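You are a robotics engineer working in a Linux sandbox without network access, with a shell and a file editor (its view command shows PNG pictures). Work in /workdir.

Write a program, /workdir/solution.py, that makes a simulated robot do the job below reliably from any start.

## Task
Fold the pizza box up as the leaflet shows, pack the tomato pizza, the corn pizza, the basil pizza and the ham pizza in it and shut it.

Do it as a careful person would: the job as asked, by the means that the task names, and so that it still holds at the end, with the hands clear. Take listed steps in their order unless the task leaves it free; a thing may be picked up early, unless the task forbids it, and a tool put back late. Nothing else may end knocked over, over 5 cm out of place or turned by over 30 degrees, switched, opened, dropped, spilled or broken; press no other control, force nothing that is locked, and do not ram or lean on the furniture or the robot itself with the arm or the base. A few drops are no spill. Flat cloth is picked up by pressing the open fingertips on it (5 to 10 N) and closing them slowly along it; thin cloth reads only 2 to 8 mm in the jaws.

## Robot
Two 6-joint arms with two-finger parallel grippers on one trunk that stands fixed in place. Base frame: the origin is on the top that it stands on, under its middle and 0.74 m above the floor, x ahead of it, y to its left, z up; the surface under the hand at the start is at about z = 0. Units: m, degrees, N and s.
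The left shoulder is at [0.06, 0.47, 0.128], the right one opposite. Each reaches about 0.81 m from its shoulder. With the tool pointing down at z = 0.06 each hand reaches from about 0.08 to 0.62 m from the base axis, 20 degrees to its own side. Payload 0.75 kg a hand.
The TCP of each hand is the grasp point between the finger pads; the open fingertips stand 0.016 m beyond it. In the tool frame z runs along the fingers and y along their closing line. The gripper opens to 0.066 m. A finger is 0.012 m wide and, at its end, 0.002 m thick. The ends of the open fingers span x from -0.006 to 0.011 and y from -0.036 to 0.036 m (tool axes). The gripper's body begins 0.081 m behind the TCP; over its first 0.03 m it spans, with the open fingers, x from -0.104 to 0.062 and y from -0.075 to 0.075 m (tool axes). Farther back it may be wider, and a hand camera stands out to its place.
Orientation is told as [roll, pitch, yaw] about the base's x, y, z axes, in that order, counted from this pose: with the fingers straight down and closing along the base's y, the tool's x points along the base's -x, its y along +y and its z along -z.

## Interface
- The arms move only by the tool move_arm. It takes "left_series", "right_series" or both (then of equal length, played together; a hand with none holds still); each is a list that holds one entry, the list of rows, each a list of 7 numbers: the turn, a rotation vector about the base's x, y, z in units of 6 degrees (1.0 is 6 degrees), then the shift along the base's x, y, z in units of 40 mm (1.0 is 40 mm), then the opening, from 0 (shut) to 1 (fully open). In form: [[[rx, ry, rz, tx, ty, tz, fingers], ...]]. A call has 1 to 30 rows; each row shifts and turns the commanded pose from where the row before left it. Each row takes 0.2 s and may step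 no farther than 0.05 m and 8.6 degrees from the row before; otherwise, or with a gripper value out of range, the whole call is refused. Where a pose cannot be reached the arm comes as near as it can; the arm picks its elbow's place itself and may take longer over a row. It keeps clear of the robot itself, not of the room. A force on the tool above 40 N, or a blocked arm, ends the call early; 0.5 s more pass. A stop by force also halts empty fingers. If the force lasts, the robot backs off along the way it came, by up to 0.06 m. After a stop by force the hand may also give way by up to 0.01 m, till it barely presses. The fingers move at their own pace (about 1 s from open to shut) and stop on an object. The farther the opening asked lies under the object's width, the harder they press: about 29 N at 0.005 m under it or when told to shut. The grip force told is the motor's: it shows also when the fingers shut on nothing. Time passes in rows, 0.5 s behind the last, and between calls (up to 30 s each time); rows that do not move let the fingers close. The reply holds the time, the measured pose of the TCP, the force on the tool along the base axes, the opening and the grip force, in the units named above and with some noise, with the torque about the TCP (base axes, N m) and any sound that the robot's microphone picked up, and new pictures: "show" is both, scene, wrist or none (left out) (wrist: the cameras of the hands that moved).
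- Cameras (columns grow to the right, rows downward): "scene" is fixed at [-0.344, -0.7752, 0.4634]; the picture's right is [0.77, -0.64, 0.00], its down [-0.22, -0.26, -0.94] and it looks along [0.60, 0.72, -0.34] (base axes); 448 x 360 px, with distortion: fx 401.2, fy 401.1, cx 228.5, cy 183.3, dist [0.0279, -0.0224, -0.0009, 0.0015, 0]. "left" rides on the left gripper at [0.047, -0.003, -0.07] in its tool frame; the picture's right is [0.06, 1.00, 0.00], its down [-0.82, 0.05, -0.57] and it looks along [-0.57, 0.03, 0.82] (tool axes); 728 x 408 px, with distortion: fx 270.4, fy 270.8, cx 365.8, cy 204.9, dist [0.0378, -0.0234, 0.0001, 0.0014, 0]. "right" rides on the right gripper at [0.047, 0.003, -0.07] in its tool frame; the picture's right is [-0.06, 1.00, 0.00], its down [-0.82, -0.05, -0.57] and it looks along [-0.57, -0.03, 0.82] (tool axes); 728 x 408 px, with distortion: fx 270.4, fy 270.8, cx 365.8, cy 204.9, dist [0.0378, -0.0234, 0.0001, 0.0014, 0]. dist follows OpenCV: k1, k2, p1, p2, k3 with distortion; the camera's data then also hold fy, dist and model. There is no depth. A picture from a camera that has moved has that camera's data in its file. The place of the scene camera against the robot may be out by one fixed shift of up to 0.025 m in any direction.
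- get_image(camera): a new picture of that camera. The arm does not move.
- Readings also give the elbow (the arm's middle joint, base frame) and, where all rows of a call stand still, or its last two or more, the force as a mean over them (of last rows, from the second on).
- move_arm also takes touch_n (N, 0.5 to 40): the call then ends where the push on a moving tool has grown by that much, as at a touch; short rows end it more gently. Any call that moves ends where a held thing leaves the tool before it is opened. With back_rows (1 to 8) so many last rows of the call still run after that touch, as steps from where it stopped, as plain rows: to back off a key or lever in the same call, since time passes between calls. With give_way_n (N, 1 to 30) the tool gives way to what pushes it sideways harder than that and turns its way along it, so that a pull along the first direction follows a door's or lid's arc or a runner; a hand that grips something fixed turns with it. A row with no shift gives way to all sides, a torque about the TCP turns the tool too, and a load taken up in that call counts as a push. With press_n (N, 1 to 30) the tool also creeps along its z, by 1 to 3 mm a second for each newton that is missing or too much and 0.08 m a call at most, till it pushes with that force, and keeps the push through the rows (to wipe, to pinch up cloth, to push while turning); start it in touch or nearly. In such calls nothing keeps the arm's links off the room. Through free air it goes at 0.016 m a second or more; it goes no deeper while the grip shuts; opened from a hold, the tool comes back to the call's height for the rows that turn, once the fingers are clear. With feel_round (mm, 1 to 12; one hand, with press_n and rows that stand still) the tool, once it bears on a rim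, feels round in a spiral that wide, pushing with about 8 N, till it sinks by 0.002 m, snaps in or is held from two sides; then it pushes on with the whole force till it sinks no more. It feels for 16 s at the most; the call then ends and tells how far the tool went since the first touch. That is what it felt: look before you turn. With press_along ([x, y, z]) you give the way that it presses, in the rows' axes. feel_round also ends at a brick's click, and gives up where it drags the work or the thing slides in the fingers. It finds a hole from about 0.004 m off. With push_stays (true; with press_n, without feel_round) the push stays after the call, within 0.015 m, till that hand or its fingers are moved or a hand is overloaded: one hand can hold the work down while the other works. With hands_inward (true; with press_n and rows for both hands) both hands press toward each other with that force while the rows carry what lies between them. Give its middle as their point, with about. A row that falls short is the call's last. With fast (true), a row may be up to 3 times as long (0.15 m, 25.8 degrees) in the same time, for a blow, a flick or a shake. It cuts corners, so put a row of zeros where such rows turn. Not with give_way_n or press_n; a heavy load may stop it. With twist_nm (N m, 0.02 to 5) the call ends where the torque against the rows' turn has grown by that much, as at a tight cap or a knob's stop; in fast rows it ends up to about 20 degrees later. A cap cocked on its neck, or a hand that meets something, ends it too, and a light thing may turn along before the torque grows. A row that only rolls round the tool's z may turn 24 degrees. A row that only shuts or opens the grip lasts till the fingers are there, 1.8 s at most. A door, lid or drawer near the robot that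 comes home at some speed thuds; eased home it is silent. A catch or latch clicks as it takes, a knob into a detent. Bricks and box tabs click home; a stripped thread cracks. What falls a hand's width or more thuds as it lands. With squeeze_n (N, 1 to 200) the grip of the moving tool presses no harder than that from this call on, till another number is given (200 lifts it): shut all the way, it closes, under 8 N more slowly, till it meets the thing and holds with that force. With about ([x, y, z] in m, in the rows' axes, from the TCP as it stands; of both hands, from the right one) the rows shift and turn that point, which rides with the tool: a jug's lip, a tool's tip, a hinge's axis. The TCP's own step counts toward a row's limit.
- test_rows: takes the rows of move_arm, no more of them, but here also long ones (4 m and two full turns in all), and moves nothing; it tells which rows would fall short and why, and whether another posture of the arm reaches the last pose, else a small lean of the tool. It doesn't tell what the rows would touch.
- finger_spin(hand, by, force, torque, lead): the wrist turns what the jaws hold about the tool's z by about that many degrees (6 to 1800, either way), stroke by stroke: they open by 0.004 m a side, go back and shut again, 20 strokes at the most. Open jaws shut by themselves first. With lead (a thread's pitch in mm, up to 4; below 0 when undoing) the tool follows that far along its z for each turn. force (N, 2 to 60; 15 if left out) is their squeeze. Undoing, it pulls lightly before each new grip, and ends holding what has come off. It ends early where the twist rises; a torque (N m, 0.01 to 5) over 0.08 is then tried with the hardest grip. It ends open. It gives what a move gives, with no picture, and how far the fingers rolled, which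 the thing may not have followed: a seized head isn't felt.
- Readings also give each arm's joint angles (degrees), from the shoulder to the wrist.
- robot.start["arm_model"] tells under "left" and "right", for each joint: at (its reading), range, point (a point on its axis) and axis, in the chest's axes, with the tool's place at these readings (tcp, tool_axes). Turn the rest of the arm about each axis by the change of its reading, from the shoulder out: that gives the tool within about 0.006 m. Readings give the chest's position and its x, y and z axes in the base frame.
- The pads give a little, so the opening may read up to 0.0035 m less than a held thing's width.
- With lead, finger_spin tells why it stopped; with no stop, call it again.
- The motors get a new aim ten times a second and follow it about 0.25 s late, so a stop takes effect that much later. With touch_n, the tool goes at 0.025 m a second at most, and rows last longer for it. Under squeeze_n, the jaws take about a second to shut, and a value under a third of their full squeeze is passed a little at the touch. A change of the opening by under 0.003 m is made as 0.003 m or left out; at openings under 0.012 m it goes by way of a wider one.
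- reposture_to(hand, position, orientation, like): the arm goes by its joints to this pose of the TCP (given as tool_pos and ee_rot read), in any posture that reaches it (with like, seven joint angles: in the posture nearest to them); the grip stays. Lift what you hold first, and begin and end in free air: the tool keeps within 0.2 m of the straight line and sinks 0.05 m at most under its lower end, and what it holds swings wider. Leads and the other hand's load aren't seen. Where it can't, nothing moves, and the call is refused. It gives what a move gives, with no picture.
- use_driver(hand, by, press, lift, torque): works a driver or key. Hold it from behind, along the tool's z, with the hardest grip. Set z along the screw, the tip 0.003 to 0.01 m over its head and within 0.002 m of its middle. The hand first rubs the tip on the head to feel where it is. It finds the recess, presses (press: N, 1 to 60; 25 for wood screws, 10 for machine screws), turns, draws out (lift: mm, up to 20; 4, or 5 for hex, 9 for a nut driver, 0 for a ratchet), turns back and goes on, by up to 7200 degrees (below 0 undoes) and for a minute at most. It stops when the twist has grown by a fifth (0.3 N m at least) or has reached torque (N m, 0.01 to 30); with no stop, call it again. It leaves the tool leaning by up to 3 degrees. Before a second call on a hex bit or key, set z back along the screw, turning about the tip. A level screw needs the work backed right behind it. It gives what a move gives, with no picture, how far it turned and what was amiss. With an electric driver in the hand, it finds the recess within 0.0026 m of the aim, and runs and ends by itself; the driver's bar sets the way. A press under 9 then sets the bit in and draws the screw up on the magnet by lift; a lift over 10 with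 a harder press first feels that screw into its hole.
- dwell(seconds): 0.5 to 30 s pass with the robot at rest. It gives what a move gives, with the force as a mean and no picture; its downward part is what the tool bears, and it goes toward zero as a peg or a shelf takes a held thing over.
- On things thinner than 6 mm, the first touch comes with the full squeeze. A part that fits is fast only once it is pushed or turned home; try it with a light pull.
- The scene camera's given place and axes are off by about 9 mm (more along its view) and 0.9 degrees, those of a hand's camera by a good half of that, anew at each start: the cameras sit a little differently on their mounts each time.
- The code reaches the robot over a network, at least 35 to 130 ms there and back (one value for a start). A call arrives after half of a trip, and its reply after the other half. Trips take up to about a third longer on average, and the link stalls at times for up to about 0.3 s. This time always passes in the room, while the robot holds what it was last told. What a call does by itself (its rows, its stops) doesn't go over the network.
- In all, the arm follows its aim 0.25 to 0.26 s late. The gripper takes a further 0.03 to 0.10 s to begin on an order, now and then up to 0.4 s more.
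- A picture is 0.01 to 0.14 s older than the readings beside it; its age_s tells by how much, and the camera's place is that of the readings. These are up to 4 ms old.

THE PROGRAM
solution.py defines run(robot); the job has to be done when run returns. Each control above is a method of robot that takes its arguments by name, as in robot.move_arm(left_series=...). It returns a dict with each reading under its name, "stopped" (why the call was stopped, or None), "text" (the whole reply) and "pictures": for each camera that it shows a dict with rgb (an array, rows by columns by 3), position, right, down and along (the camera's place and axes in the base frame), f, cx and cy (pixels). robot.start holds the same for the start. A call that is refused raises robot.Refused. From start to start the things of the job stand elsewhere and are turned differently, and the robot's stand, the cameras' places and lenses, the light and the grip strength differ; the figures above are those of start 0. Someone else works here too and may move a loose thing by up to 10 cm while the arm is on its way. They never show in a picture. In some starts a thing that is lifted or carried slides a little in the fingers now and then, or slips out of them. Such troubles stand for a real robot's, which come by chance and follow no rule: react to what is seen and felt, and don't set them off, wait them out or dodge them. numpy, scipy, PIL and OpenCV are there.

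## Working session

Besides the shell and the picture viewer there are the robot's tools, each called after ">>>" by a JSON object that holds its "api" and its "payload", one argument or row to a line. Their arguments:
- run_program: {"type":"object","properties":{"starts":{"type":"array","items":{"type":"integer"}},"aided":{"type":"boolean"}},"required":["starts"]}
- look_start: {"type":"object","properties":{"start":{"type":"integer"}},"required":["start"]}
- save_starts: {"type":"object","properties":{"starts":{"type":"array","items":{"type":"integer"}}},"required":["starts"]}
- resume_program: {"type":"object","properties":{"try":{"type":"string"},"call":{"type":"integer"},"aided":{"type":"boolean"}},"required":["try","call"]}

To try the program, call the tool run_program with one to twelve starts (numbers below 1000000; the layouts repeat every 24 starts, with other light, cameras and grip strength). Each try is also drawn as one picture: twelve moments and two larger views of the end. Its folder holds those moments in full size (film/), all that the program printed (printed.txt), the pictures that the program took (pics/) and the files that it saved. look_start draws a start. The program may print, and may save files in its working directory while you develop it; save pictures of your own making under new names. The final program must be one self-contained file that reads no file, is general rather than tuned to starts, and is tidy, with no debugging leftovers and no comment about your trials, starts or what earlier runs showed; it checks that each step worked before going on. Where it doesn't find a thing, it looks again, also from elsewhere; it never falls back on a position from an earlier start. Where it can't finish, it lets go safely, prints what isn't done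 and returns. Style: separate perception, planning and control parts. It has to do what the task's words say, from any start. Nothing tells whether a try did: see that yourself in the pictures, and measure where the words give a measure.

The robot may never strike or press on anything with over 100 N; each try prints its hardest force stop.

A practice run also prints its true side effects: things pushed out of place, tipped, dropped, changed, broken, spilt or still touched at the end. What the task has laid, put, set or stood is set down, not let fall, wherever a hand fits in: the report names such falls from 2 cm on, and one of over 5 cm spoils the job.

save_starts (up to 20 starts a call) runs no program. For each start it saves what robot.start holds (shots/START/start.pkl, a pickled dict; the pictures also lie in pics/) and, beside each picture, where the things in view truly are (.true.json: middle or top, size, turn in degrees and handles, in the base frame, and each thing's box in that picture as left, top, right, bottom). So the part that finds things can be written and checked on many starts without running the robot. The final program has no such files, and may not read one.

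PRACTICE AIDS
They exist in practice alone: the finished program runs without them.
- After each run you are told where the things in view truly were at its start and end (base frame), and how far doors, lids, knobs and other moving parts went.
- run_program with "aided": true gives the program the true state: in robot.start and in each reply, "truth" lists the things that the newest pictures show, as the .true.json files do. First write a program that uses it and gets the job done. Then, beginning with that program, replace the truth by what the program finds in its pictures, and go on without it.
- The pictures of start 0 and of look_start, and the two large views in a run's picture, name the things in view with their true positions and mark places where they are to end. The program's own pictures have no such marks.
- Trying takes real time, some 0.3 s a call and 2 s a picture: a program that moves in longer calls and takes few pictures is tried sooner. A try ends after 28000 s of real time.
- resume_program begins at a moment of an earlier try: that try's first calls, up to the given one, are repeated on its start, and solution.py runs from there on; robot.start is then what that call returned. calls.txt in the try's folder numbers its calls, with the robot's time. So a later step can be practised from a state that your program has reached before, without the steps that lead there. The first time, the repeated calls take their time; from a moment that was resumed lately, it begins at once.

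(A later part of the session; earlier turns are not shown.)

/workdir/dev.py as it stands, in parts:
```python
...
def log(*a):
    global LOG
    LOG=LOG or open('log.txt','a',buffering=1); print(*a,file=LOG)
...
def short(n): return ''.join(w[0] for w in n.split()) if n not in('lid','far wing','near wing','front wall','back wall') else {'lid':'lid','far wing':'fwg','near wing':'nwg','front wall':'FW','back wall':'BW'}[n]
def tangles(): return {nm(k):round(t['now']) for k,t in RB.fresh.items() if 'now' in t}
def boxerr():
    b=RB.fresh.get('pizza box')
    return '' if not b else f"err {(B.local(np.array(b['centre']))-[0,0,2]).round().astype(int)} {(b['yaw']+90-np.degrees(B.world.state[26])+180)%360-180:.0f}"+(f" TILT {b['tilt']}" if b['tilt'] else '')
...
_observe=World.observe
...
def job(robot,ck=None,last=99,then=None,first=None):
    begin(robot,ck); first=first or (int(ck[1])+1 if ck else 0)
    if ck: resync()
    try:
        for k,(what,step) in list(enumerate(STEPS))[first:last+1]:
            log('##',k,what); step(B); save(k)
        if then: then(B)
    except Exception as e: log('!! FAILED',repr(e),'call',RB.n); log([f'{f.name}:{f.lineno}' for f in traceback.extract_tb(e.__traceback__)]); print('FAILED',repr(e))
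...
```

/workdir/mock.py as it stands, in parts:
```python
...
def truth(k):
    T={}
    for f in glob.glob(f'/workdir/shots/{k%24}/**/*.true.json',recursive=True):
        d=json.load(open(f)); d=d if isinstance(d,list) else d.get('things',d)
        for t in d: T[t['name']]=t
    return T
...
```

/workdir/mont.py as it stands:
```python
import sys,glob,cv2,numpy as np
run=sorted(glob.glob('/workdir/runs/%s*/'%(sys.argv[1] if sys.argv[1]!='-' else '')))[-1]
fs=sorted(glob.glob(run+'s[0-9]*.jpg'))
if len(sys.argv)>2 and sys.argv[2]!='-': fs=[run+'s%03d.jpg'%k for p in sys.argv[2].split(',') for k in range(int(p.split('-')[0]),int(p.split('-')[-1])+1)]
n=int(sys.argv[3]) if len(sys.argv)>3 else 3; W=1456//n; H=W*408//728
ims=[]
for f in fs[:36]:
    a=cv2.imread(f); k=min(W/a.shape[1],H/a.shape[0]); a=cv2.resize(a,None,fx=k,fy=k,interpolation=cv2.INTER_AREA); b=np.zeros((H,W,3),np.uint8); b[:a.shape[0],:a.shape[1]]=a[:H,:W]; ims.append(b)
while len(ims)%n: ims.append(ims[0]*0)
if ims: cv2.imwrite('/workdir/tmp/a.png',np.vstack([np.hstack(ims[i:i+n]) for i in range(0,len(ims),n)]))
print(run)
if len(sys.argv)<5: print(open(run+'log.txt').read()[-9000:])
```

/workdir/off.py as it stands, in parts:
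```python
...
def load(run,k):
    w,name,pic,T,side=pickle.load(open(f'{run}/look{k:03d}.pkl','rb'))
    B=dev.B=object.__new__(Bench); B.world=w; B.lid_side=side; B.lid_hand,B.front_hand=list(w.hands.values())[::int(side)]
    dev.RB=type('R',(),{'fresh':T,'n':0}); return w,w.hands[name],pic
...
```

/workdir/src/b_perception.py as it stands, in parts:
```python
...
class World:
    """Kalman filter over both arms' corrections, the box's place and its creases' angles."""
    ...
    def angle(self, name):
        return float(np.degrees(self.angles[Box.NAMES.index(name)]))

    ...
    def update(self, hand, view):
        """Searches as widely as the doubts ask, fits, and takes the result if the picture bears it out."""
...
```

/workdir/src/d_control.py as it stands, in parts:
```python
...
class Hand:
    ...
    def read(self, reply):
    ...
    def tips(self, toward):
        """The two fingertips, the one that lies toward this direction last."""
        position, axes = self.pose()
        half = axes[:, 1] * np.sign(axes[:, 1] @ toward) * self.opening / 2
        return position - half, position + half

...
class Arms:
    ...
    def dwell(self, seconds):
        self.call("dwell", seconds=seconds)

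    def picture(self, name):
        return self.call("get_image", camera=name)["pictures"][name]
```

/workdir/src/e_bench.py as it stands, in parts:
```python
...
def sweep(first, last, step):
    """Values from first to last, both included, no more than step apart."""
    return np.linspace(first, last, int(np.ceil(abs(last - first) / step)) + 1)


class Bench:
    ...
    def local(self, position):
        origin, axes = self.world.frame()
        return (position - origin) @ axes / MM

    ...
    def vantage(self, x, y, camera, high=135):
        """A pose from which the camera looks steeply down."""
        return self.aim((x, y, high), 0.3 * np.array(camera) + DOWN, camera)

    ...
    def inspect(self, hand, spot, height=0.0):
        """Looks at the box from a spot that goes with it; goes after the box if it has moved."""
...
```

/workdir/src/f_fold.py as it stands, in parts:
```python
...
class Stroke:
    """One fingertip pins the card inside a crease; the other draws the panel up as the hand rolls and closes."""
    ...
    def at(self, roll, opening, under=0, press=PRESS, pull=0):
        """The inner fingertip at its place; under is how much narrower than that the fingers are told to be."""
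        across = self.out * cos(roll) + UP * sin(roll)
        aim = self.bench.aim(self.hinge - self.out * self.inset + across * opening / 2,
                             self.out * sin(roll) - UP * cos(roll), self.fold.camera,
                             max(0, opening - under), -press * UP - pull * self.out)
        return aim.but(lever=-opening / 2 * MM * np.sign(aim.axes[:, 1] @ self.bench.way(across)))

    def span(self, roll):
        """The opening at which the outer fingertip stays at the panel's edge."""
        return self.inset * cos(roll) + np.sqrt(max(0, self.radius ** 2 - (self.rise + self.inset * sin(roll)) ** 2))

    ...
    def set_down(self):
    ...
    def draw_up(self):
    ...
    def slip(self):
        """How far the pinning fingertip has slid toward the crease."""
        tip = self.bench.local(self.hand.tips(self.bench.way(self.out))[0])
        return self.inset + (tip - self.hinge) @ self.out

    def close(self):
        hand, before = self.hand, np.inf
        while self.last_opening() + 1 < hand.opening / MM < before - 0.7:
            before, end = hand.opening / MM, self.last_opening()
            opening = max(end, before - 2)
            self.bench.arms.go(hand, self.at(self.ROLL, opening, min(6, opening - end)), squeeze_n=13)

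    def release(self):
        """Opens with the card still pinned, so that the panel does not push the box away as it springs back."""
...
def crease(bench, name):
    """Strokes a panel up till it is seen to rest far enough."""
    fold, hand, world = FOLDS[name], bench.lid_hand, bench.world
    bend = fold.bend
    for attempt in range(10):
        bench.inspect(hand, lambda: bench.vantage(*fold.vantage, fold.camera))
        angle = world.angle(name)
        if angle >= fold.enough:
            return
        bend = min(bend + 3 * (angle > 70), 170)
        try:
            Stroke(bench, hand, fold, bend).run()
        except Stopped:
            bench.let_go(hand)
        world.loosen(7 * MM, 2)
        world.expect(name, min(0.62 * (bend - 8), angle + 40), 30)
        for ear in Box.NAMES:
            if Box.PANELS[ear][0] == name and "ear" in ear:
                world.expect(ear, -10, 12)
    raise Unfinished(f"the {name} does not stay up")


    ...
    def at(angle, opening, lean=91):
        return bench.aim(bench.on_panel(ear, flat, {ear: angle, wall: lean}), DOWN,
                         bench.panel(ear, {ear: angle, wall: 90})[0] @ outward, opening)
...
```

>>> {"api": "run_program", "payload": {
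  "starts": [25,41,32],
  "aided": true
}}

```text
start 25: the program ran to its end; ended at 1191 s after 478 calls; force stops 0; side effects: none; picture: runs/095_start25/film.png
truly, at the start (base frame, m): pizza box middle [0.183, -0.065, 0.002], turned 169.0 degrees; tomato pizza middle [0.103, 0.207, 0.021], turned 97.0 degrees; pizza box inside top [0.182, -0.067, 0.003], turned 169.0 degrees; corn pizza middle [0.096, 0.3, 0.021], turned -180.0 degrees; basil pizza middle [-0.007, 0.292, 0.021], turned -84.0 degrees; ham pizza middle [0.0, 0.199, 0.021], turned 1.0 degrees; pizza box left front ear middle [0.315, 0.029, 0.002], turned to -0.0 degrees (shut 90.0, open 0.0); pizza box left side middle [0.292, -0.086, 0.002], turned to 0.0 degrees (shut 90.0, open 0.0); pizza box front wall middle [0.205, 0.05, 0.002], turned to -0.0 degrees (shut 90.0, open 0.0); pizza box wall top middle [0.21, 0.078, 0.002], turned to -0.0 degrees (shut 90.0, open 0.0); pizza box inner wall middle [0.216, 0.105, 0.002], turned to 0.0 degrees (shut 90.0, open 0.0); pizza box left back ear middle [0.27, -0.2, 0.002], turned to 0.0 degrees (shut 90.0, open 0.0); pizza box right front ear middle [0.096, 0.072, 0.002], turned to -0.0 degrees (shut 90.0, open 0.0); pizza box right side middle [0.073, -0.043, 0.002], turned to 0.0 degrees (shut 90.0, open 0.0); pizza box back wall middle [0.16, -0.179, 0.002], turned to -0.0 degrees (shut 90.0, open 0.0); pizza box right back ear middle [0.051, -0.158, 0.002], turned to 0.0 degrees (shut 90.0, open 0.0)
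truly, at the end (base frame, m): pizza box middle [0.208, -0.173, 0.002], turned -178.0 degrees; tomato pizza middle [0.103, 0.207, 0.021], turned 97.0 degrees; pizza box inside top [0.208, -0.174, 0.003], turned -178.0 degrees; corn pizza middle [0.096, 0.3, 0.021], turned -180.0 degrees; basil pizza middle [-0.007, 0.292, 0.021], turned -84.0 degrees; ham pizza middle [0.0, 0.199, 0.021], turned 1.0 degrees; pizza box left back ear middle [0.306, -0.284, 0.026], turned to -14.2 degrees (shut 90.0, open 0.0); pizza box lid middle [0.218, -0.401, 0.002], turned to 0.0 degrees (shut 90.0, open 0.0); pizza box back wall middle [0.213, -0.289, 0.002], turned to -0.0 degrees (shut 90.0, open 0.0); pizza box left lid wing middle [0.319, -0.4, 0.002], turned to 0.1 degrees (shut 90.0, open 0.0); pizza box right back ear middle [0.108, -0.288, 0.026], turned to -37.3 degrees (shut 90.0, open 0.0); pizza box right lid wing middle [0.116, -0.408, 0.002], turned to 0.0 degrees (shut 90.0, open 0.0); pizza box lid flap middle [0.222, -0.508, 0.002], turned to 0.0 degrees (shut 90.0, open 0.0); pizza box left side middle [0.295, -0.169, 0.027], turned to 89.0 degrees (shut 90.0, open 0.0); pizza box right side middle [0.12, -0.177, 0.027], turned to 87.7 degrees (shut 90.0, open 0.0); wooden serving board middle [0.048, 0.25, 0.006], turned 94.0 degrees
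truly, parts that move: pizza box left front ear turns from 90 (shut) to 0 (open) degrees: -0 at the start, -32.9 to 153.6 on the way, 90.1 at the end; pizza box left side turns from 90 (shut) to 0 (open) degrees: 0 at the start, 0 to 149.6 on the way, 89 at the end; pizza box front wall turns from 90 (shut) to 0 (open) degrees: -0 at the start, -3.2 to 0.5 on the way, -0 at the end; pizza box wall top turns from 90 (shut) to 0 (open) degrees: -0 at the start, -4.7 to 13.1 on the way, 1.8 at the end; pizza box inner wall turns from 90 (shut) to 0 (open) degrees: 0 at the start, -0.1 to 140.2 on the way, 55.6 at the end; pizza box left back ear turns from 90 (shut) to 0 (open) degrees: 0 at the start, -33.5 to 0.2 on the way, -14.2 at the end; pizza box right front ear turns from 90 (shut) to 0 (open) degrees: -0 at the start, -68.6 to 153.1 on the way, 88.8 at the end; pizza box right side turns from 90 (shut) to 0 (open) degrees: 0 at the start, 0 to 157.7 on the way, 87.7 at the end
Stopped, because the box is not to be seen. Not done: crease the front wall, roll the front wall over, fold the back ears, crease the lid's flap and wings, raise the back wall, pack the pizzas, shut the lid.

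start 41: the program ran to its end; ended at 1787 s after 771 calls; force stops 2, the hardest at 40 N; side effects: none; picture: runs/095_start41/film.png
truly, at the start (base frame, m): pizza box middle [0.158, 0.129, 0.002], turned -9.0 degrees; tomato pizza middle [0.147, -0.221, 0.021], turned -63.0 degrees; pizza box inside top [0.159, 0.131, 0.003], turned -9.0 degrees; corn pizza middle [0.185, -0.307, 0.021], turned 20.0 degrees; basil pizza middle [0.28, -0.266, 0.021], turned 116.0 degrees; ham pizza middle [0.243, -0.179, 0.021], turned -159.0 degrees; pizza box right front ear middle [0.251, -0.004, 0.002], turned to -0.0 degrees (shut 90.0, open 0.0); pizza box right side middle [0.269, 0.112, 0.002], turned to 0.0 degrees (shut 90.0, open 0.0); pizza box front wall middle [0.141, 0.013, 0.002], turned to -0.0 degrees (shut 90.0, open 0.0); pizza box wall top middle [0.136, -0.015, 0.002], turned to -0.0 degrees (shut 90.0, open 0.0); pizza box inner wall middle [0.132, -0.042, 0.002], turned to 0.0 degrees (shut 90.0, open 0.0); wooden serving board middle [0.214, -0.243, 0.006], turned -66.0 degrees; pizza box right back ear middle [0.286, 0.227, 0.002], turned to 0.0 degrees (shut 90.0, open 0.0); leaflet middle [0.436, 0.24, 0.133], turned -92.0 degrees; pizza box back wall middle [0.176, 0.244, 0.002], turned to -0.0 degrees (shut 90.0, open 0.0); pizza box left side middle [0.048, 0.146, 0.002], turned to 0.0 degrees (shut 90.0, open 0.0)
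truly, at the end (base frame, m): wooden serving board middle [0.214, -0.243, 0.006], turned -66.0 degrees; leaflet middle [0.44, 0.239, 0.133], turned -93.0 degrees; pizza box back wall middle [0.196, 0.106, 0.027], turned to 87.4 degrees (shut 90.0, open 0.0); pizza box wall top middle [0.198, -0.075, 0.051], turned to 91.4 degrees (shut 90.0, open 0.0); pizza box front wall middle [0.198, -0.079, 0.027], turned to 89.4 degrees (shut 90.0, open 0.0); pizza box lid flap middle [0.198, -0.067, 0.035], turned to 88.1 degrees (shut 90.0, open 0.0); pizza box lid middle [0.197, 0.021, 0.053], turned to 91.3 degrees (shut 90.0, open 0.0); pizza box right lid wing middle [0.28, 0.018, 0.034], turned to 87.8 degrees (shut 90.0, open 0.0); pizza box right side middle [0.284, 0.014, 0.027], turned to 89.5 degrees (shut 90.0, open 0.0); pizza box left lid wing middle [0.114, 0.016, 0.034], turned to 88.9 degrees (shut 90.0, open 0.0); pizza box left side middle [0.11, 0.013, 0.027], turned to 89.5 degrees (shut 90.0, open 0.0)
truly, parts that move: pizza box right front ear turns from 90 (shut) to 0 (open) degrees: -0 at the start, -41.5 to 152.7 on the way, 89.6 at the end; pizza box right side turns from 90 (shut) to 0 (open) degrees: 0 at the start, 0 to 152 on the way, 89.5 at the end; pizza box front wall turns from 90 (shut) to 0 (open) degrees: -0 at the start, -0.4 to 90.6 on the way, 89.4 at the end; pizza box wall top turns from 90 (shut) to 0 (open) degrees: -0 at the start, -1.4 to 94.2 on the way, 91.4 at the end; pizza box inner wall turns from 90 (shut) to 0 (open) degrees: 0 at the start, -0.1 to 129 on the way, 87.8 at the end; pizza box right back ear turns from 90 (shut) to 0 (open) degrees: 0 at the start, -42 to 152.8 on the way, 89.4 at the end; pizza box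 back wall turns from 90 (shut) to 0 (open) degrees: -0 at the start, -0.9 to 90.5 on the way, 87.4 at the end; pizza box left side turns from 90 (shut) to 0 (open) degrees: 0 at the start, 0 to 157.5 on the way, 89.5 at the end
The box is folded, holds the four pizzas and is shut.

start 32: the program ran to its end; ended at 1516 s after 669 calls; force stops 0; side effects: none; picture: runs/095_start32/film.png
truly, at the start (base frame, m): pizza box middle [0.188, -0.023, 0.002], turned -176.0 degrees; tomato pizza middle [0.212, 0.225, 0.021], turned 90.0 degrees; pizza box inside top [0.188, -0.025, 0.003], turned -176.0 degrees; corn pizza middle [0.216, 0.319, 0.021], turned 173.0 degrees; basil pizza middle [0.112, 0.324, 0.021], turned -91.0 degrees; ham pizza middle [0.108, 0.23, 0.021], turned -6.0 degrees; pizza box lid flap middle [0.212, -0.358, 0.002], turned to 0.0 degrees (shut 90.0, open 0.0); pizza box left lid wing middle [0.306, -0.247, 0.002], turned to 0.0 degrees (shut 90.0, open 0.0); pizza box lid middle [0.204, -0.251, 0.002], turned to 0.0 degrees (shut 90.0, open 0.0); wooden serving board middle [0.162, 0.275, 0.006], turned 87.0 degrees; pizza box left back ear middle [0.307, -0.131, 0.002], turned to 0.0 degrees (shut 90.0, open 0.0); pizza box right lid wing middle [0.103, -0.262, 0.002], turned to 0.0 degrees (shut 90.0, open 0.0); pizza box back wall middle [0.196, -0.14, 0.002], turned to -0.0 degrees (shut 90.0, open 0.0); pizza box inner wall middle [0.175, 0.149, 0.002], turned to 0.0 degrees (shut 90.0, open 0.0)
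truly, at the end (base frame, m): pizza box middle [0.188, -0.01, 0.002], turned 180.0 degrees; tomato pizza middle [0.16, -0.048, 0.012], turned 90.0 degrees; pizza box inside top [0.188, -0.011, 0.003], turned 180.0 degrees; corn pizza middle [0.227, -0.037, 0.012], turned 0.0 degrees; basil pizza middle [0.213, 0.031, 0.012], turned -91.0 degrees; ham pizza middle [0.147, 0.02, 0.012], turned 90.0 degrees; wooden serving board middle [0.162, 0.275, 0.006], turned 87.0 degrees; pizza box left back ear middle [0.246, -0.098, 0.027], turned to 90.3 degrees (shut 90.0, open 0.0); pizza box wall top middle [0.188, 0.079, 0.051], turned to 91.4 degrees (shut 90.0, open 0.0); pizza box back wall middle [0.187, -0.101, 0.027], turned to 89.9 degrees (shut 90.0, open 0.0); pizza box front wall middle [0.188, 0.082, 0.027], turned to 89.4 degrees (shut 90.0, open 0.0); pizza box right back ear middle [0.128, -0.097, 0.027], turned to 90.4 degrees (shut 90.0, open 0.0); pizza box inner wall middle [0.188, 0.075, 0.027], turned to 87.8 degrees (shut 90.0, open 0.0); pizza box lid flap middle [0.188, 0.072, 0.024], turned to 87.9 degrees (shut 90.0, open 0.0); pizza box lid middle [0.188, -0.015, 0.048], turned to 92.3 degrees (shut 90.0, open 0.0); pizza box left lid wing middle [0.27, -0.013, 0.029], turned to 87.9 degrees (shut 90.0, open 0.0)
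truly, parts that move: pizza box lid flap turns from 90 (shut) to 0 (open) degrees: 0 at the start, 0 to 143.1 on the way, 87.9 at the end; pizza box left lid wing turns from 90 (shut) to 0 (open) degrees: 0 at the start, 0 to 148.9 on the way, 87.9 at the end; pizza box lid turns from 90 (shut) to 0 (open) degrees: 0 at the start, -0.8 to 92.3 on the way, 92.3 at the end; pizza box left back ear turns from 90 (shut) to 0 (open) degrees: 0 at the start, -41 to 153.2 on the way, 90.3 at the end; pizza box right lid wing turns from 90 (shut) to 0 (open) degrees: 0 at the start, 0 to 143.6 on the way, 87.9 at the end; pizza box back wall turns from 90 (shut) to 0 (open) degrees: -0 at the start, -0.9 to 90.5 on the way, 89.9 at the end; pizza box inner wall turns from 90 (shut) to 0 (open) degrees: 0 at the start, -0.1 to 136.7 on the way, 87.8 at the end; pizza box wall top turns from 90 (shut) to 0 (open) degrees: -0 at the start, -1.1 to 94.4 on the way, 91.4 at the end
The box is folded, holds the four pizzas and is shut.
```

```bash
cd /workdir; python3 sm.py 095
```

```text
===== 095_start25
#0 c0: @0(184,-67,11)
#1 c30: fw=32/3 fw=23
  !! FAILED Unfinished('the far wall does not stay up') call 184 ['fold_side_walls:144', 'crease:137']
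#1 c188: @17(171,-70,14) fw=36 fw=71 fw=90 @21(194,-114,1) nw=17/14 nw=27 nbe=7/0 nw=75 nw=92
#2 c305: nw=87 nfe=90 ffe=90
#3 c341: @34(198,-124,-2) iw=7 iw=25 @36(200,-135,-3) iw=77 FAIL@38L FW=21/0 iw=77/56 FAIL@39L FAIL@40L FAIL@41L @42(177,-90,-3) FAIL@43L FAIL@44L FAIL@45L FAIL@46L FAIL@47L FAIL@48L
  !! FAILED Unfinished('the box is not to be seen') call 417 ['crease_front_wall:209', 'crease:123', 'inspect:113']
#3 c421: FAIL@49L FAIL@50L FAIL@51L FAIL@52L FAIL@53L FAIL@54L FAIL@55L FAIL@56L FAIL@57L FAIL@58L FAIL@59L FAIL@60L
  !! FAILED Unfinished('the box is not to be seen') call 445 ['crease_front_wall:208', 'crease:123', 'inspect:113']
#3 c449: FAIL@61L FAIL@62L FAIL@63L FAIL@64L FAIL@65L FAIL@66L FAIL@67L FAIL@68L FAIL@69L FAIL@70L FAIL@71L FAIL@72L
  !! FAILED Unfinished('the box is not to be seen') call 473 ['crease_front_wall:208', 'crease:123', 'inspect:113']
  end call 477 t 1517
  snap 73 end fbe=-14 nbe=-37 fw=89 nw=88 err [26 85  0] -1
===== 095_start32
#0 c0: @0(183,-18,-6)
#1 c28: fw=21 fw=31 @9(167,-24,-3) fw=70 fw=90 @12(193,-113,0) nw=10 nbe=17/0 nw=28/31 nw=76 nw=92
#2 c166: nw=87 nfe=90 ffe=90
#3 c196: iw=21 @25(202,-124,-1) iw=36 iw=82 FW=22
#4 c259: @30(194,-85,0) click click FW=87/90 wt=91 iw=88
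#5 c332: @34(193,-27,0) FAIL@37L fbe=90 FAIL@39L FAIL@41L FAIL@43L FAIL@45L nbe=90
#6 c386: lf=29/24 lf=85 fwg=14/11 @54(186,-16,4) fwg=28/31 fwg=88 nwg=11/18 nwg=30/34 nwg=85
#7 c509: BW=15
#8 c538: t(22,-238) lid=8 t(-26,40) c(27,-331) c(40,28) b(-75,-337) b(26,-40) h(-80,-244) h(-40,-28)
#9 c636: @78(193,-6,1) BW=89 lid=69 lf=96/93 lid=90
  end call 668 t 2024
  snap 80 end fbe=90 wt=91 BW=90 FW=89 nbe=90 iw=88 lf=88 lid=92 fwg=88 err [-3  4  0] 1
===== 095_start41
#0 c0: @0(157,120,-5)
#1 c30: nw=16/12 nfe=-10/-1 nbe=9/0 @9(157,130,-9) [call 72] stops so far: 1, the hardest at 40 N | stopped in row 2 (left hand): the force on the tool passed its limit at 40 N (the nw=25 @11(169,131,-9) [call 106] stops so far: 2, the hardest at 40 N | stopped in row 2 (left hand): the force on the tool passed its limit at 40 N (th nw=1/26 nw=33 @14(186,131,-8) nw=73 nw=94 @18(176,117,0) fw=10/5 fbe=-11/0 @21(165,113,2) fw=24 fw=35 fw=83 fw=89
#2 c259: @26(194,116,0) ffe=90 nw=85 nfe=90
#3 c295: iw=31/22 @33(208,127,-5) iw=34/31 iw=78 @36(208,145,-5) @37(208,165,-5) FW=23
#4 c379: @40(194,87,0) click click FW=88 wt=91 iw=88 nw=90
#5 c445: @44(194,29,0) fbe=90 nbe=90
#6 c479: lf=25 lf=88 @53(197,18,2) fwg=11/21 fwg=34/37 fwg=87 nwg=11/19 nwg=35 nwg=89
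#7 c601: BW=14 lf=88/83 BW=41
#8 c630: t(-56,-235) lid=8 t(-31,41) c(-21,-321) c(43,27) b(74,-281) b(75,-281) b(23,-39) h(40,-195) FAIL@75L h(-46,-27)
#9 c736: BW=89 lid=70 lf=96 lid=88/91 lf=89
  end call 770 t 2308
  snap 81 end fbe=89 BW=87 wt=91 FW=89 lf=88 iw=88 lid=91 fwg=88 err [0 3 0] 0
```

```bash
cd /workdir && sed -n '1,62p' runs/095_start25/log.txt | cut -c1-190
```

```text
## 0 find the box call 0 t 0
 search [216.7 -30.   71. ] -5.1
 search [184.9 -40.5  71. ] -3.2
 search [181.4 -64.6 -98. ] 10.0
 search [ 163.3  -52.4 -101. ] 32.4
 mount [ 0.3 -3.9 -5.7] [0.2 0.5 0.3] 1.0
 look 0 c11 L  [184 -67] 11 err [-1 -2  0] -0  
 look 1 c13 L  [183 -67] 11 err [-1 -2  0] -0  
 look 2 c15 L  [182 -68] 11 err [ 0 -3  0] 0  
 look 3 c17 L  [183 -68] 11 err [ 0 -3  0] 0  
 mount [ -0.2   4.5 -11.5] [-0.6  0.2  0. ] 0.96
 look 4 c25 F  [180 -66] 11 err [ 3 -2  0] -0  
 look 5 c27 F  [181 -66] 11 err [ 2 -1  0] 0  
 look 6 c29 F  [182 -66] 11 err [ 1 -1  0] 0  
== checkpoint 0 call 30
## 1 fold the side walls call 30 t 45
 look 7 c32 L  [181 -66] 11 err [ 1 -1  0] 0  
    touch dz 1.1
 look 8 c44 L  [180 -67] 12 err [ 2 -3  0] 1 fw=32/3 ffe=-4/0 fbe=-2/0 
    touch dz -0.1
    close d=19 slip=-1 end=8 L tip [70.  21.1  4.9] miss [-2.3  1.1 -2. ] [ 0.4 -1.  -0.3] w 7.7 0.2 f [ 0.1  0.7 20.4]
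 look 9 c61 L  [181 -68] 12 err [ 2 -3  0] -0 fw=33/3 ffe=-5/0 fbe=-2/0 
    touch dz 0.3
    close d=19 slip=-1 end=8 L tip [69.4 20.5  5.1] miss [-3.1  0.5 -2.2] [-0.  -0.4 -0.1] w 7.0 0.1 f [ 0.7 -0.6 21. ]
 look 10 c75 L  [181 -69] 12 err [ 1 -3  0] 0 fw=33/3 ffe=-6/0 fbe=-2/0 
    touch dz 0.1
    close d=19 slip=-0 end=8 L tip [70.8 20.1  5.9] miss [-2.1  0.1 -1.9] [ 0.  -0.4 -0.8] w 9.0 0.1 f [ 0.8 -0.5 22.8]
 look 11 c92 L  [181 -69] 12 err [ 2 -3  0] 0 fw=32/3 ffe=-5/0 fbe=-2/0 
    touch dz 0.1
    close d=19 slip=-1 end=9 L tip [70.  20.3  6.3] miss [-3.1  0.3 -1.3] [-0.1 -0.2 -0.3] w 9.3 0.0 f [-1.1 -2.6 21.4]
 look 12 c106 L  [182 -70] 12 err [ 1 -3  0] 0 fw=33/3 ffe=-5/0 fbe=-2/0 
    touch dz -0.6
    close d=19 slip=1 end=8 L tip [72.7 20.5  6.7] miss [2.4 0.5 1.2] [ 0.1 -0.1 -0.7] w 12.2 0.2 f [ 3.4 -0.4 21.1]
 look 13 c123 L  [182 -70] 12 err [ 1 -3  0] 0 fw=33/3 ffe=-5/0 fbe=-2/0 
    touch dz -0.1
    close d=19 slip=-1 end=8 L tip [69.1 19.4  4.8] miss [-1.9 -0.6 -1.3] [-0.2 -0.4 -0.6] w 6.1 0.1 f [ 1.  -1.2 18.8]
 look 14 c139 L  [183 -71] 12 err [ 1 -3  0] 0 fw=34/3 ffe=-4/0 fbe=-3/0 
    touch dz -0.1
    close d=20 slip=-1 end=9 L tip [68.4 20.8  4.8] miss [-2.4  0.8 -1.5] [-0.1 -0.9 -0. ] w 6.1 0.1 f [ 1.6 -1.5 19.9]
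 look 15 c157 L  [184 -72] 13 err [ 2 -4  0] -0 fw=3 
    touch dz 0.1
    close d=11 slip=4 end=3 L tip [96.7 21.9 18.3] miss [4.4 1.9 0.6] [-0.2 -0.3 -1.1] w 46.7 12.9 f [ 2.8  0.3 23.4]
 look 16 c170 L  [176 -71] 14 err [ 1 -4  0] 0 fw=23 
    touch dz 0.2
    close d=15 slip=11 end=2 L tip [98.5 19.6 17.3] miss [12.1 -0.4  1.3] [-0.4  0.1 -1. ] w 41.6 13.0 f [ 5.4 -2.  23.1]
!! FAILED Unfinished('the far wall does not stay up') call 184 ['fold_side_walls:144', 'crease:137']
## 1 fold the side walls call 188 t 454
 look 17 c190 L  [171 -70] 14 err [ 2 -4  0] 0 fw=36 
    touch dz 0.1
    close d=21 slip=9 end=5 L tip [77.4 22.5  4.7] miss [ 7.1  2.5 -2.1] [-0.3 -0.7 -1.1] w 5.8 0.0 f [ 4.4 -3.3 20.9]
 look 18 c210 L  [165 -68] 15 err [ 1 -3  0] 1 fw=71 
    touch dz 0.1
    close d=42 slip=11 end=12 L tip [61.  20.5  9.5] miss [11.8  0.5  2.4] [-0.1  0.4 -0.9] w 14.7 9.7 f [ 4.3  0.5 23.7]
 look 19 c227 L  [165 -69] 15 err [ 0 -4  0] 1 fw=90 ffe=-13 fbe=-15 
 look 20 c229 L  [165 -69] 15 err [ 0 -4  0] 1 fw=90 ffe=-13 fbe=-15 
 look 21 c235 L  [ 194 -114] 1 err [ 1 -3  0] 1 fw=89 ffe=-13 fbe=-15 
 look 22 c237 L  [ 194 -114] 0 err [ 1 -3  0] 0 fw=89 fbe=-15 
    touch dz -0.2
 look 23 c249 L  [ 195 -114] 0 err [ 2 -4  0] -0 nw=17/14 nfe=-2/0 nbe=5/0 fw=89 fbe=-15 
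    touch dz 0.3
    close d=13 slip=11 end=1 L tip [-101.1   21.9   18.9] miss [-11.3   1.9   1.5] [-0.9 -0.4  1.4] w 45.8 11.2 f [-6.2  2.  25.6]
 look 24 c265 L  [ 199 -112] 0 err [ 2 -4  0] 1 nw=27/29 nbe=7/0 fw=89 fbe=-15 
```

```bash
cd /workdir && python3 mont.py 095_start25 5,7,9,12,35-39 3 q
```

```text
/workdir/runs/095_start25/
```

View /workdir/tmp/a.png

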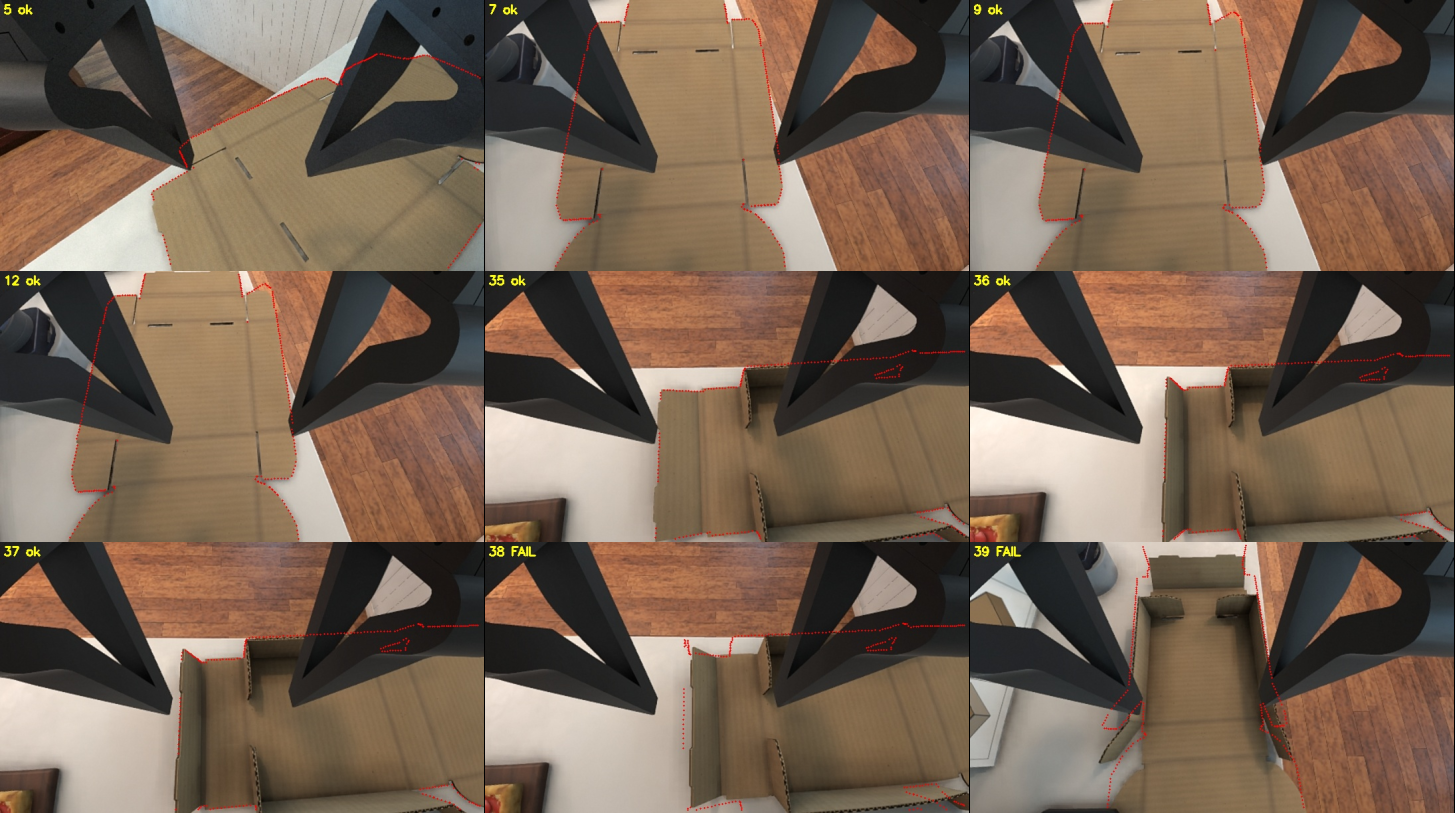

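```bash
cd /workdir && sed -n '/## 3/,/FAILED/p' runs/095_start25/log.txt | cut -c1-175 | head -24; echo; sed -n '/## 1/,/## 2/p' runs/095_start41/log.txt | cut -c1-200 | head -24; cat > tmp/dbg.py <<'E'
import sys; sys.path.insert(0,'/workdir')
import off; from off import *
run=sorted(glob.glob(f'/workdir/runs/{sys.argv[1]}*'))[-1]
_s=dev._sp
def sp(view,place,angles,radius,degrees,*a):
    r=_s(view,place,angles,radius,degrees,*a); print('   search',round(radius*1000),degrees,r[0]*[1000,1000,57.3],round(r[1],1)); return r
dev.search_place=sp
_f=World.fit
def fit(w,view,change,prior,reaches,*a):
    r=_f(w,view,change,prior,reaches,*a); print('   fit',r[2],round(r[0]@prior@r[0],1),r[0][3:6]*1000); return r
World.fit=fit
for k in eval(sys.argv[2]):
    w,h,pic=load(run,k); print(k,dev.RB.fresh.get('pizza box',{}).get('centre')); r=dev._observe(w,h,pic); print(r,boxerr(),{short(n):round(w.angle(n)) for n in Box.NAMES if abs(w.angle(n))>2})
E
python3 tmp/dbg.py 095_start25 "[38,39,40,42]"
```

```text
## 3 crease the front wall call 341 t 1002
 look 33 c343 L  [ 195 -113] 0 err [ 2 -3  0] -0 nw=87 nfe=90 nbe=-38 fw=86 ffe=90 fbe=-16/-14 
    touch dz 0.1
 look 34 c355 L  [ 198 -124] -2 err [ 3 -3  0] 0 iw=7 nw=87 nfe=90 nbe=-38 fw=86/89 ffe=90 fbe=-16/-14 
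    touch dz 0.1
    close d=12 slip=5 end=4 L tip [  -0.2 -158.6   19.5] miss [-0.2 -5.7  2.3] [0.4 0.1 0.3] w 44.5 11.0 f [-0.5 -3.7 24.8]
 look 35 c366 L  [ 201 -131] -3 err [ 4 -2  0] 0 iw=25 nw=87 nfe=90 nbe=-38 fw=86/89 ffe=90 fbe=-16/-14 
    touch dz -0.2
    close d=16 slip=1 end=9 L tip [   0.6 -136.7    7.2] miss [ 0.6  1.8 -1.3] [-0.4  0.   0.3] w 8.3 4.4 f [ 0.7 -4.7 14.4]
 look 36 c383 L  [ 200 -135] -3 err [ 4 -2  0] 0 wt=0/2 iw=77/75 nw=87 nfe=90 nbe=-38 fw=86/89 ffe=90 fbe=-16/-14 
 look 37 c385 L  [ 201 -135] -3 err [ 4 -2  0] 0 wt=0/2 iw=77/75 nw=87 nfe=90 nbe=-38 fw=86/89 ffe=90 fbe=-16/-14 
    touch dz 0.1
 look 38 c397 L FAIL [ 201 -135] -3 err [ 6 38  0] -1 FW=21/0 wt=0/2 iw=77/56 nw=87 nfe=90 nbe=-38 fw=86/89 ffe=90 fbe=-16/-14 
 look 39 c399 L FAIL [ 201 -135] -3 err [ 6 38  0] -1 nw=87 nfe=90 nbe=-38 fw=86/89 ffe=90 fbe=-16/-14 
 look 40 c401 L FAIL [ 201 -135] -3 err [ 6 38  0] -1 FW=21/0 wt=0/2 iw=77/56 nw=87 nfe=90 nbe=-38 fw=86/89 ffe=90 fbe=-16/-14 
 look 41 c403 L FAIL [ 201 -135] -3 err [ 6 38  0] -1 FW=21/0 nw=87 nfe=90 nbe=-38 fw=86/89 ffe=90 fbe=-16/-14 
 look 42 c405 L  [177 -90] -3 err [26 85  0] -1 FW=95/0 wt=0/2 iw=77/56 nw=87 nfe=89 nbe=-38 fw=86/89 ffe=90 fbe=-16/-14 
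 look 43 c407 L FAIL [177 -90] -3 err [26 85  0] -1 FW=95/0 wt=0/2 iw=77/56 nw=87 nfe=89 nbe=-38 fw=86/89 ffe=90 
 look 44 c409 L FAIL [177 -90] -3 err [26 85  0] -1 FW=95/0 wt=0/2 iw=77/56 nw=87 nfe=89 nbe=-38 fw=86/89 ffe=90 fbe=-16/-14 
 look 45 c411 L FAIL [177 -90] -3 err [26 85  0] -1 FW=95/0 wt=0/2 iw=77/56 nw=87 nfe=89 nbe=-38 fw=86/89 ffe=90 
 look 46 c413 L FAIL [177 -90] -3 err [26 85  0] -1 FW=95/0 wt=0/2 iw=77/56 nw=87 nfe=89 nbe=-38 fw=86/89 ffe=90 fbe=-16/-14 
 look 47 c415 L FAIL [177 -90] -3 err [26 85  0] -1 FW=95/0 wt=0/2 iw=77/56 nw=87 nfe=89 nbe=-38 fw=86/89 ffe=90 
 look 48 c417 L FAIL [177 -90] -3 err [26 85  0] -1 FW=95/0 wt=0/2 iw=77/56 nw=87 nfe=89 nbe=-38 fw=86/89 ffe=90 fbe=-16/-14 
!! FAILED Unfinished('the box is not to be seen') call 417 ['crease_front_wall:209', 'crease:123', 'inspect:113']

## 1 fold the side walls call 30 t 45
 look 7 c32 L  [159 128] -8 err [-1  1  0] -1  
    touch dz 0.9
 look 8 c44 L  [159 129] -9 err [ 1 -1  0] 0 nw=16/12 nfe=-10/-1 nbe=9/0 
    touch dz 0.3
    close d=13 slip=3 end=4 L tip [-79.   19.4   7.7] miss [-3.3 -0.6  2.9] [-0.4  0.2 -0.4] w 7.1 0.2 f [-2.7  1.6 28.2]
 look 9 c62 L  [157 130] -9 err [ 2 -1  0] 0 nw=11/14 nfe=-13/-1 nbe=-2/0 
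    touch dz 0.2
    close d=12 slip=9 end=1 L tip [-101.    19.1   19.9] miss [-10.1  -0.9   2.7] [-0.5 -1.2 -2.3] w 45.2 13.0 f [-9.6  2.9 28.8]
  [call 72] stops so far: 1, the hardest at 40 N | stopped in row 2 (left hand): the force on the tool passed its limit at 40 N (the readings are from after the stop)
 look 10 c77 L  [162 130] -10 err [ 1 -2  0] -0 nw=25/23 nfe=2/-1 nbe=2/0 
    touch dz 0.2
    close d=16 slip=12 end=2 L tip [-99.8  20.2  20.5] miss [-12.8   0.2   3.4] [ 0.3  0.7 -1.6] w 45.2 11.2 f [-9.5  5.1 29.7]
 look 11 c93 L  [169 131] -9 err [ 1 -2  0] -0 nw=28/26 nbe=2/0 
    touch dz 0.0
    close d=17 slip=12 end=2 L tip [-98.9  19.9  20.7] miss [-12.9  -0.1   3.5] [-0.   0.7 -1.6] w 44.9 12.5 f [-10.    2.7  30.5]
  [call 106] stops so far: 2, the hardest at 40 N | stopped in row 2 (left hand): the force on the tool passed its limit at 40 N (the readings are from after the stop)
 look 12 c111 L  [175 129] -10 err [ 1 -3  0] -0 nw=1/26 nfe=3/-1 nbe=-3/0 
    touch dz 0.0
    close d=11 slip=12 end=1 L tip [-104.8   19.3   20.3] miss [-13.   -0.7   3.2] [-0.  -0.2 -1.8] w 45.2 10.2 f [-9.3  4.5 30.4]
 look 13 c121 L  [173 127] -11 err [ 2 -2  0] -0 nw=33/31 
    touch dz 0.0
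    close d=19 slip=11 end=4 L tip [-94.7  19.4  21.3] miss [-11.   -0.6   4.2] [-0.2  1.1 -1.1] w 44.9 12.8 f [-9.1  4.  28.6]
 look 14 c137 L  [186 131] -8 err [ 1 -2  0] -0 nw=37/35 
38 [0.208, -0.173, 0.002]
   search 24 9.0 [ 178.2 -121.8  -86.5] 4.6
   fit False 12.0 [ 23.4 -10.2   0.1]
   fit False 10.9 [22.1 -7.1  0.4]
   search 36 9.0 [175.9 -92.9 -84.5] 5.1
   fit False 22.9 [ 25.3 -44.5   0.1]
   fit False 12.8 [ 24.9 -29.1   0.2]
   search 130 36 [175.5 -89.7 -85.5] 6.5
   fit False 0.2 [-1.9  0.7  0.2]
   fit False 0.6 [-2.   0.3  0.4]
False err [ 6 38  0] -1 {'FW': 21, 'iw': 77, 'nw': 87, 'nfe': 90, 'nbe': -38, 'fw': 86, 'ffe': 90, 'fbe': -16}
39 [0.208, -0.173, 0.002]
   search 27 9.0 [ 205.1 -174.8  -88.5] 24.1
   fit False 36.9 [-2.1 36.4  1.1]
   fit False 31.6 [-3.3 36.5  0.9]
   search 39 9.0 [ 203.6 -172.8  -87.5] 23.0
   fit False 21.3 [-2.2 36.8  1.1]
   fit False 16.1 [-3.4 37.1  0.8]
   search 130 36 [ 203.6 -172.8  -87.5] 23.0
   fit False 8.7 [ 0.8 -0.3  1.1]
   fit False 5.6 [0.5 0.5 0.8]
False err [ 6 38  0] -1 {'FW': 21, 'iw': 77, 'nw': 87, 'nfe': 90, 'nbe': -38, 'fw': 86, 'ffe': 90, 'fbe': -16}
40 [0.208, -0.173, 0.002]
   search 24 9.0 [ 189.3 -169.8  -80.5] 7.1
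   fit False 30.6 [-3.  38.6  0.5]
   fit False 30.9 [-4.3 38.8  0.3]
   search 36 9.0 [175.8 -90.4 -84.5] 4.6
   fit False 22.4 [ 25.3 -43.8   0. ]
   fit False 12.7 [ 24.8 -28.5   0.4]
   search 130 36 [176.8 -92.3 -85.5] 5.9
   fit False 0.2 [-0.3 -1.4  0.2]
   fit False 0.8 [-0.4 -1.9  0.5]
False err [ 6 38  0] -1 {'FW': 21, 'iw': 77, 'nw': 87, 'nfe': 90, 'nbe': -38, 'fw': 86, 'ffe': 90, 'fbe': -16}
42 [0.208, -0.173, 0.002]
   search 24 9.0 [ 205.  -175.   -87.5] 19.7
   fit False 30.8 [-4.2 38.4  0.7]
   fit False 30.2 [-4.3 38.3  0.3]
   search 36 9.0 [176.8 -92.8 -85.5] 6.5
   fit False 22.8 [ 24.6 -44.5   0.1]
   fit False 12.1 [ 24.4 -27.8   0.3]
   search 130 36 [176.8 -92.3 -85.5] 6.6
   fit False 0.4 [-0.8 -2.1  0.4]
   fit True 0.2 [-1.  -2.3  0.2]
True err [26 85  0] -1 {'FW': 95, 'iw': 77, 'nw': 87, 'nfe': 89, 'nbe': -38, 'fw': 86, 'ffe': 90, 'fbe': -16}
```

```bash
cd /workdir && cat > solution.py <<'E'
import sys; sys.path.insert(0,'/workdir')
import dev
from dev import *
V={}
def note(s,tag):
    b=s.bench; b.arms.picture(s.hand.name); T=tangles(); h=s.hand; tips=[b.local(t) for t in h.tips(b.way(s.out))]
    V['line']+=f" |{tag} a{T.get(s.fold.crease)} w{h.opening*1000:.0f} g{h.grip:.0f} s{s.slip():.0f} z{tips[0][2]:.0f}"
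def run_(s):
    arms,hand=s.bench.arms,s.hand; V['line']=f'  {short(s.fold.crease)} d{s.inset:.0f} h{s.rise:.0f}'
    s.set_down()
    lift=s.rise<0.5*s.radius if s.radius>45 else s.rise<0.4*s.radius
    if not lift:
        s.draw_up(); note(s,'up'); s.close(); note(s,'cl')
    else:
        opening=s.span(0); first,pull=(-np.degrees(3.2/opening),7) if s.flat else (0,0)
        sq=V['flat'] if s.flat else V['sq']
        arms.go(hand,s.at(0,66),s.at(first,66),*[s.at(first,opening,1)]*2,squeeze_n=sq)
        arms.go(hand,*[s.at(first,opening,8,pull=pull)]*2); note(s,'0')
        slack=hand.opening/MM-opening
        for lo,hi,st in ((first+1,9,1.5),(10.5,24,1.5),(26,41,2)):
            arms.go(hand,*[s.at(r,s.span(r)+slack,8+max(0,slack),pull=pull*(r<30)) for r in sweep(lo,hi,st)]); note(s,hi)
    log(V['line']); arms.dwell(6); s.release()
Stroke.run=run_
def run(robot):
    V.update(dict(sq=6,flat=16) if robot.start['left_gripper_width']*1e4%2<1 else dict(sq=6,flat=9))
    V.update(dict(sq=6,flat=9) if '65' in os.getcwd()[-3:] else dict(sq=6,flat=16)); log(V,os.getcwd())
    job(robot,last=1)
E
python3 - <<'E'
p='/workdir/src/f_fold.py'; s=open(p).read()
s=s.replace("for attempt in range(10):\n        bench.inspect(hand, lambda: bench.vantage(*fold.vantage","for _ in range(12):\n        bench.inspect(hand, lambda: bench.vantage(*fold.vantage")
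open(p,'w').write(s)
E
grep -n "getcwd\|cwd" /workdir/runs/095_start41/printed.txt | head -2
```

```text
(no output)
```

```bash
cd /workdir && python3 - <<'E'
import sys; sys.path.insert(0,'/workdir')
from mock import truth
for k in range(24):
    T=truth(k); t=T.get('leaflet'); b=T['pizza box']
    if k==0: print(t)
    if t: print(k,b['centre'][:2],b['yaw'],'leaflet',t['centre'],t['yaw'],t['tilt'])
E
python3 mont.py 095_start41 18-21,33-38 4 q
```

```text
{'name': 'leaflet', 'centre': [0.462, 0.102, 0.133], 'size': [0.42, 0.193, 0.265], 'yaw': -88.0, 'tilt': 0, 'foot_top_z': [0.0, 0.265], 'box': [-30, 10, 252, 345]}
0 [0.188, 0.071] 29.0 leaflet [0.462, 0.102, 0.133] -88.0 0
3 [0.203, 0.104] 10.0 leaflet [0.474, 0.061, 0.133] -84.0 0
5 [0.181, 0.065] -3.0 leaflet [0.444, 0.071, 0.133] -86.0 0
7 [0.174, 0.129] 6.0 leaflet [0.466, 0.115, 0.133] -80.0 0
9 [0.211, 0.094] 5.0 leaflet [0.453, 0.115, 0.133] -86.0 0
14 [0.166, 0.123] -1.0 leaflet [0.489, 0.089, 0.133] -89.0 0
15 [0.21, 0.125] 0.0 leaflet [0.472, 0.074, 0.133] -88.0 0
16 [0.173, 0.124] -19.0 leaflet [0.445, 0.125, 0.133] -102.0 0
17 [0.158, 0.129] -9.0 leaflet [0.436, 0.24, 0.133] -92.0 0
18 [0.179, 0.073] 9.0 leaflet [0.485, 0.183, 0.133] -87.0 0
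/workdir/runs/095_start41/
```

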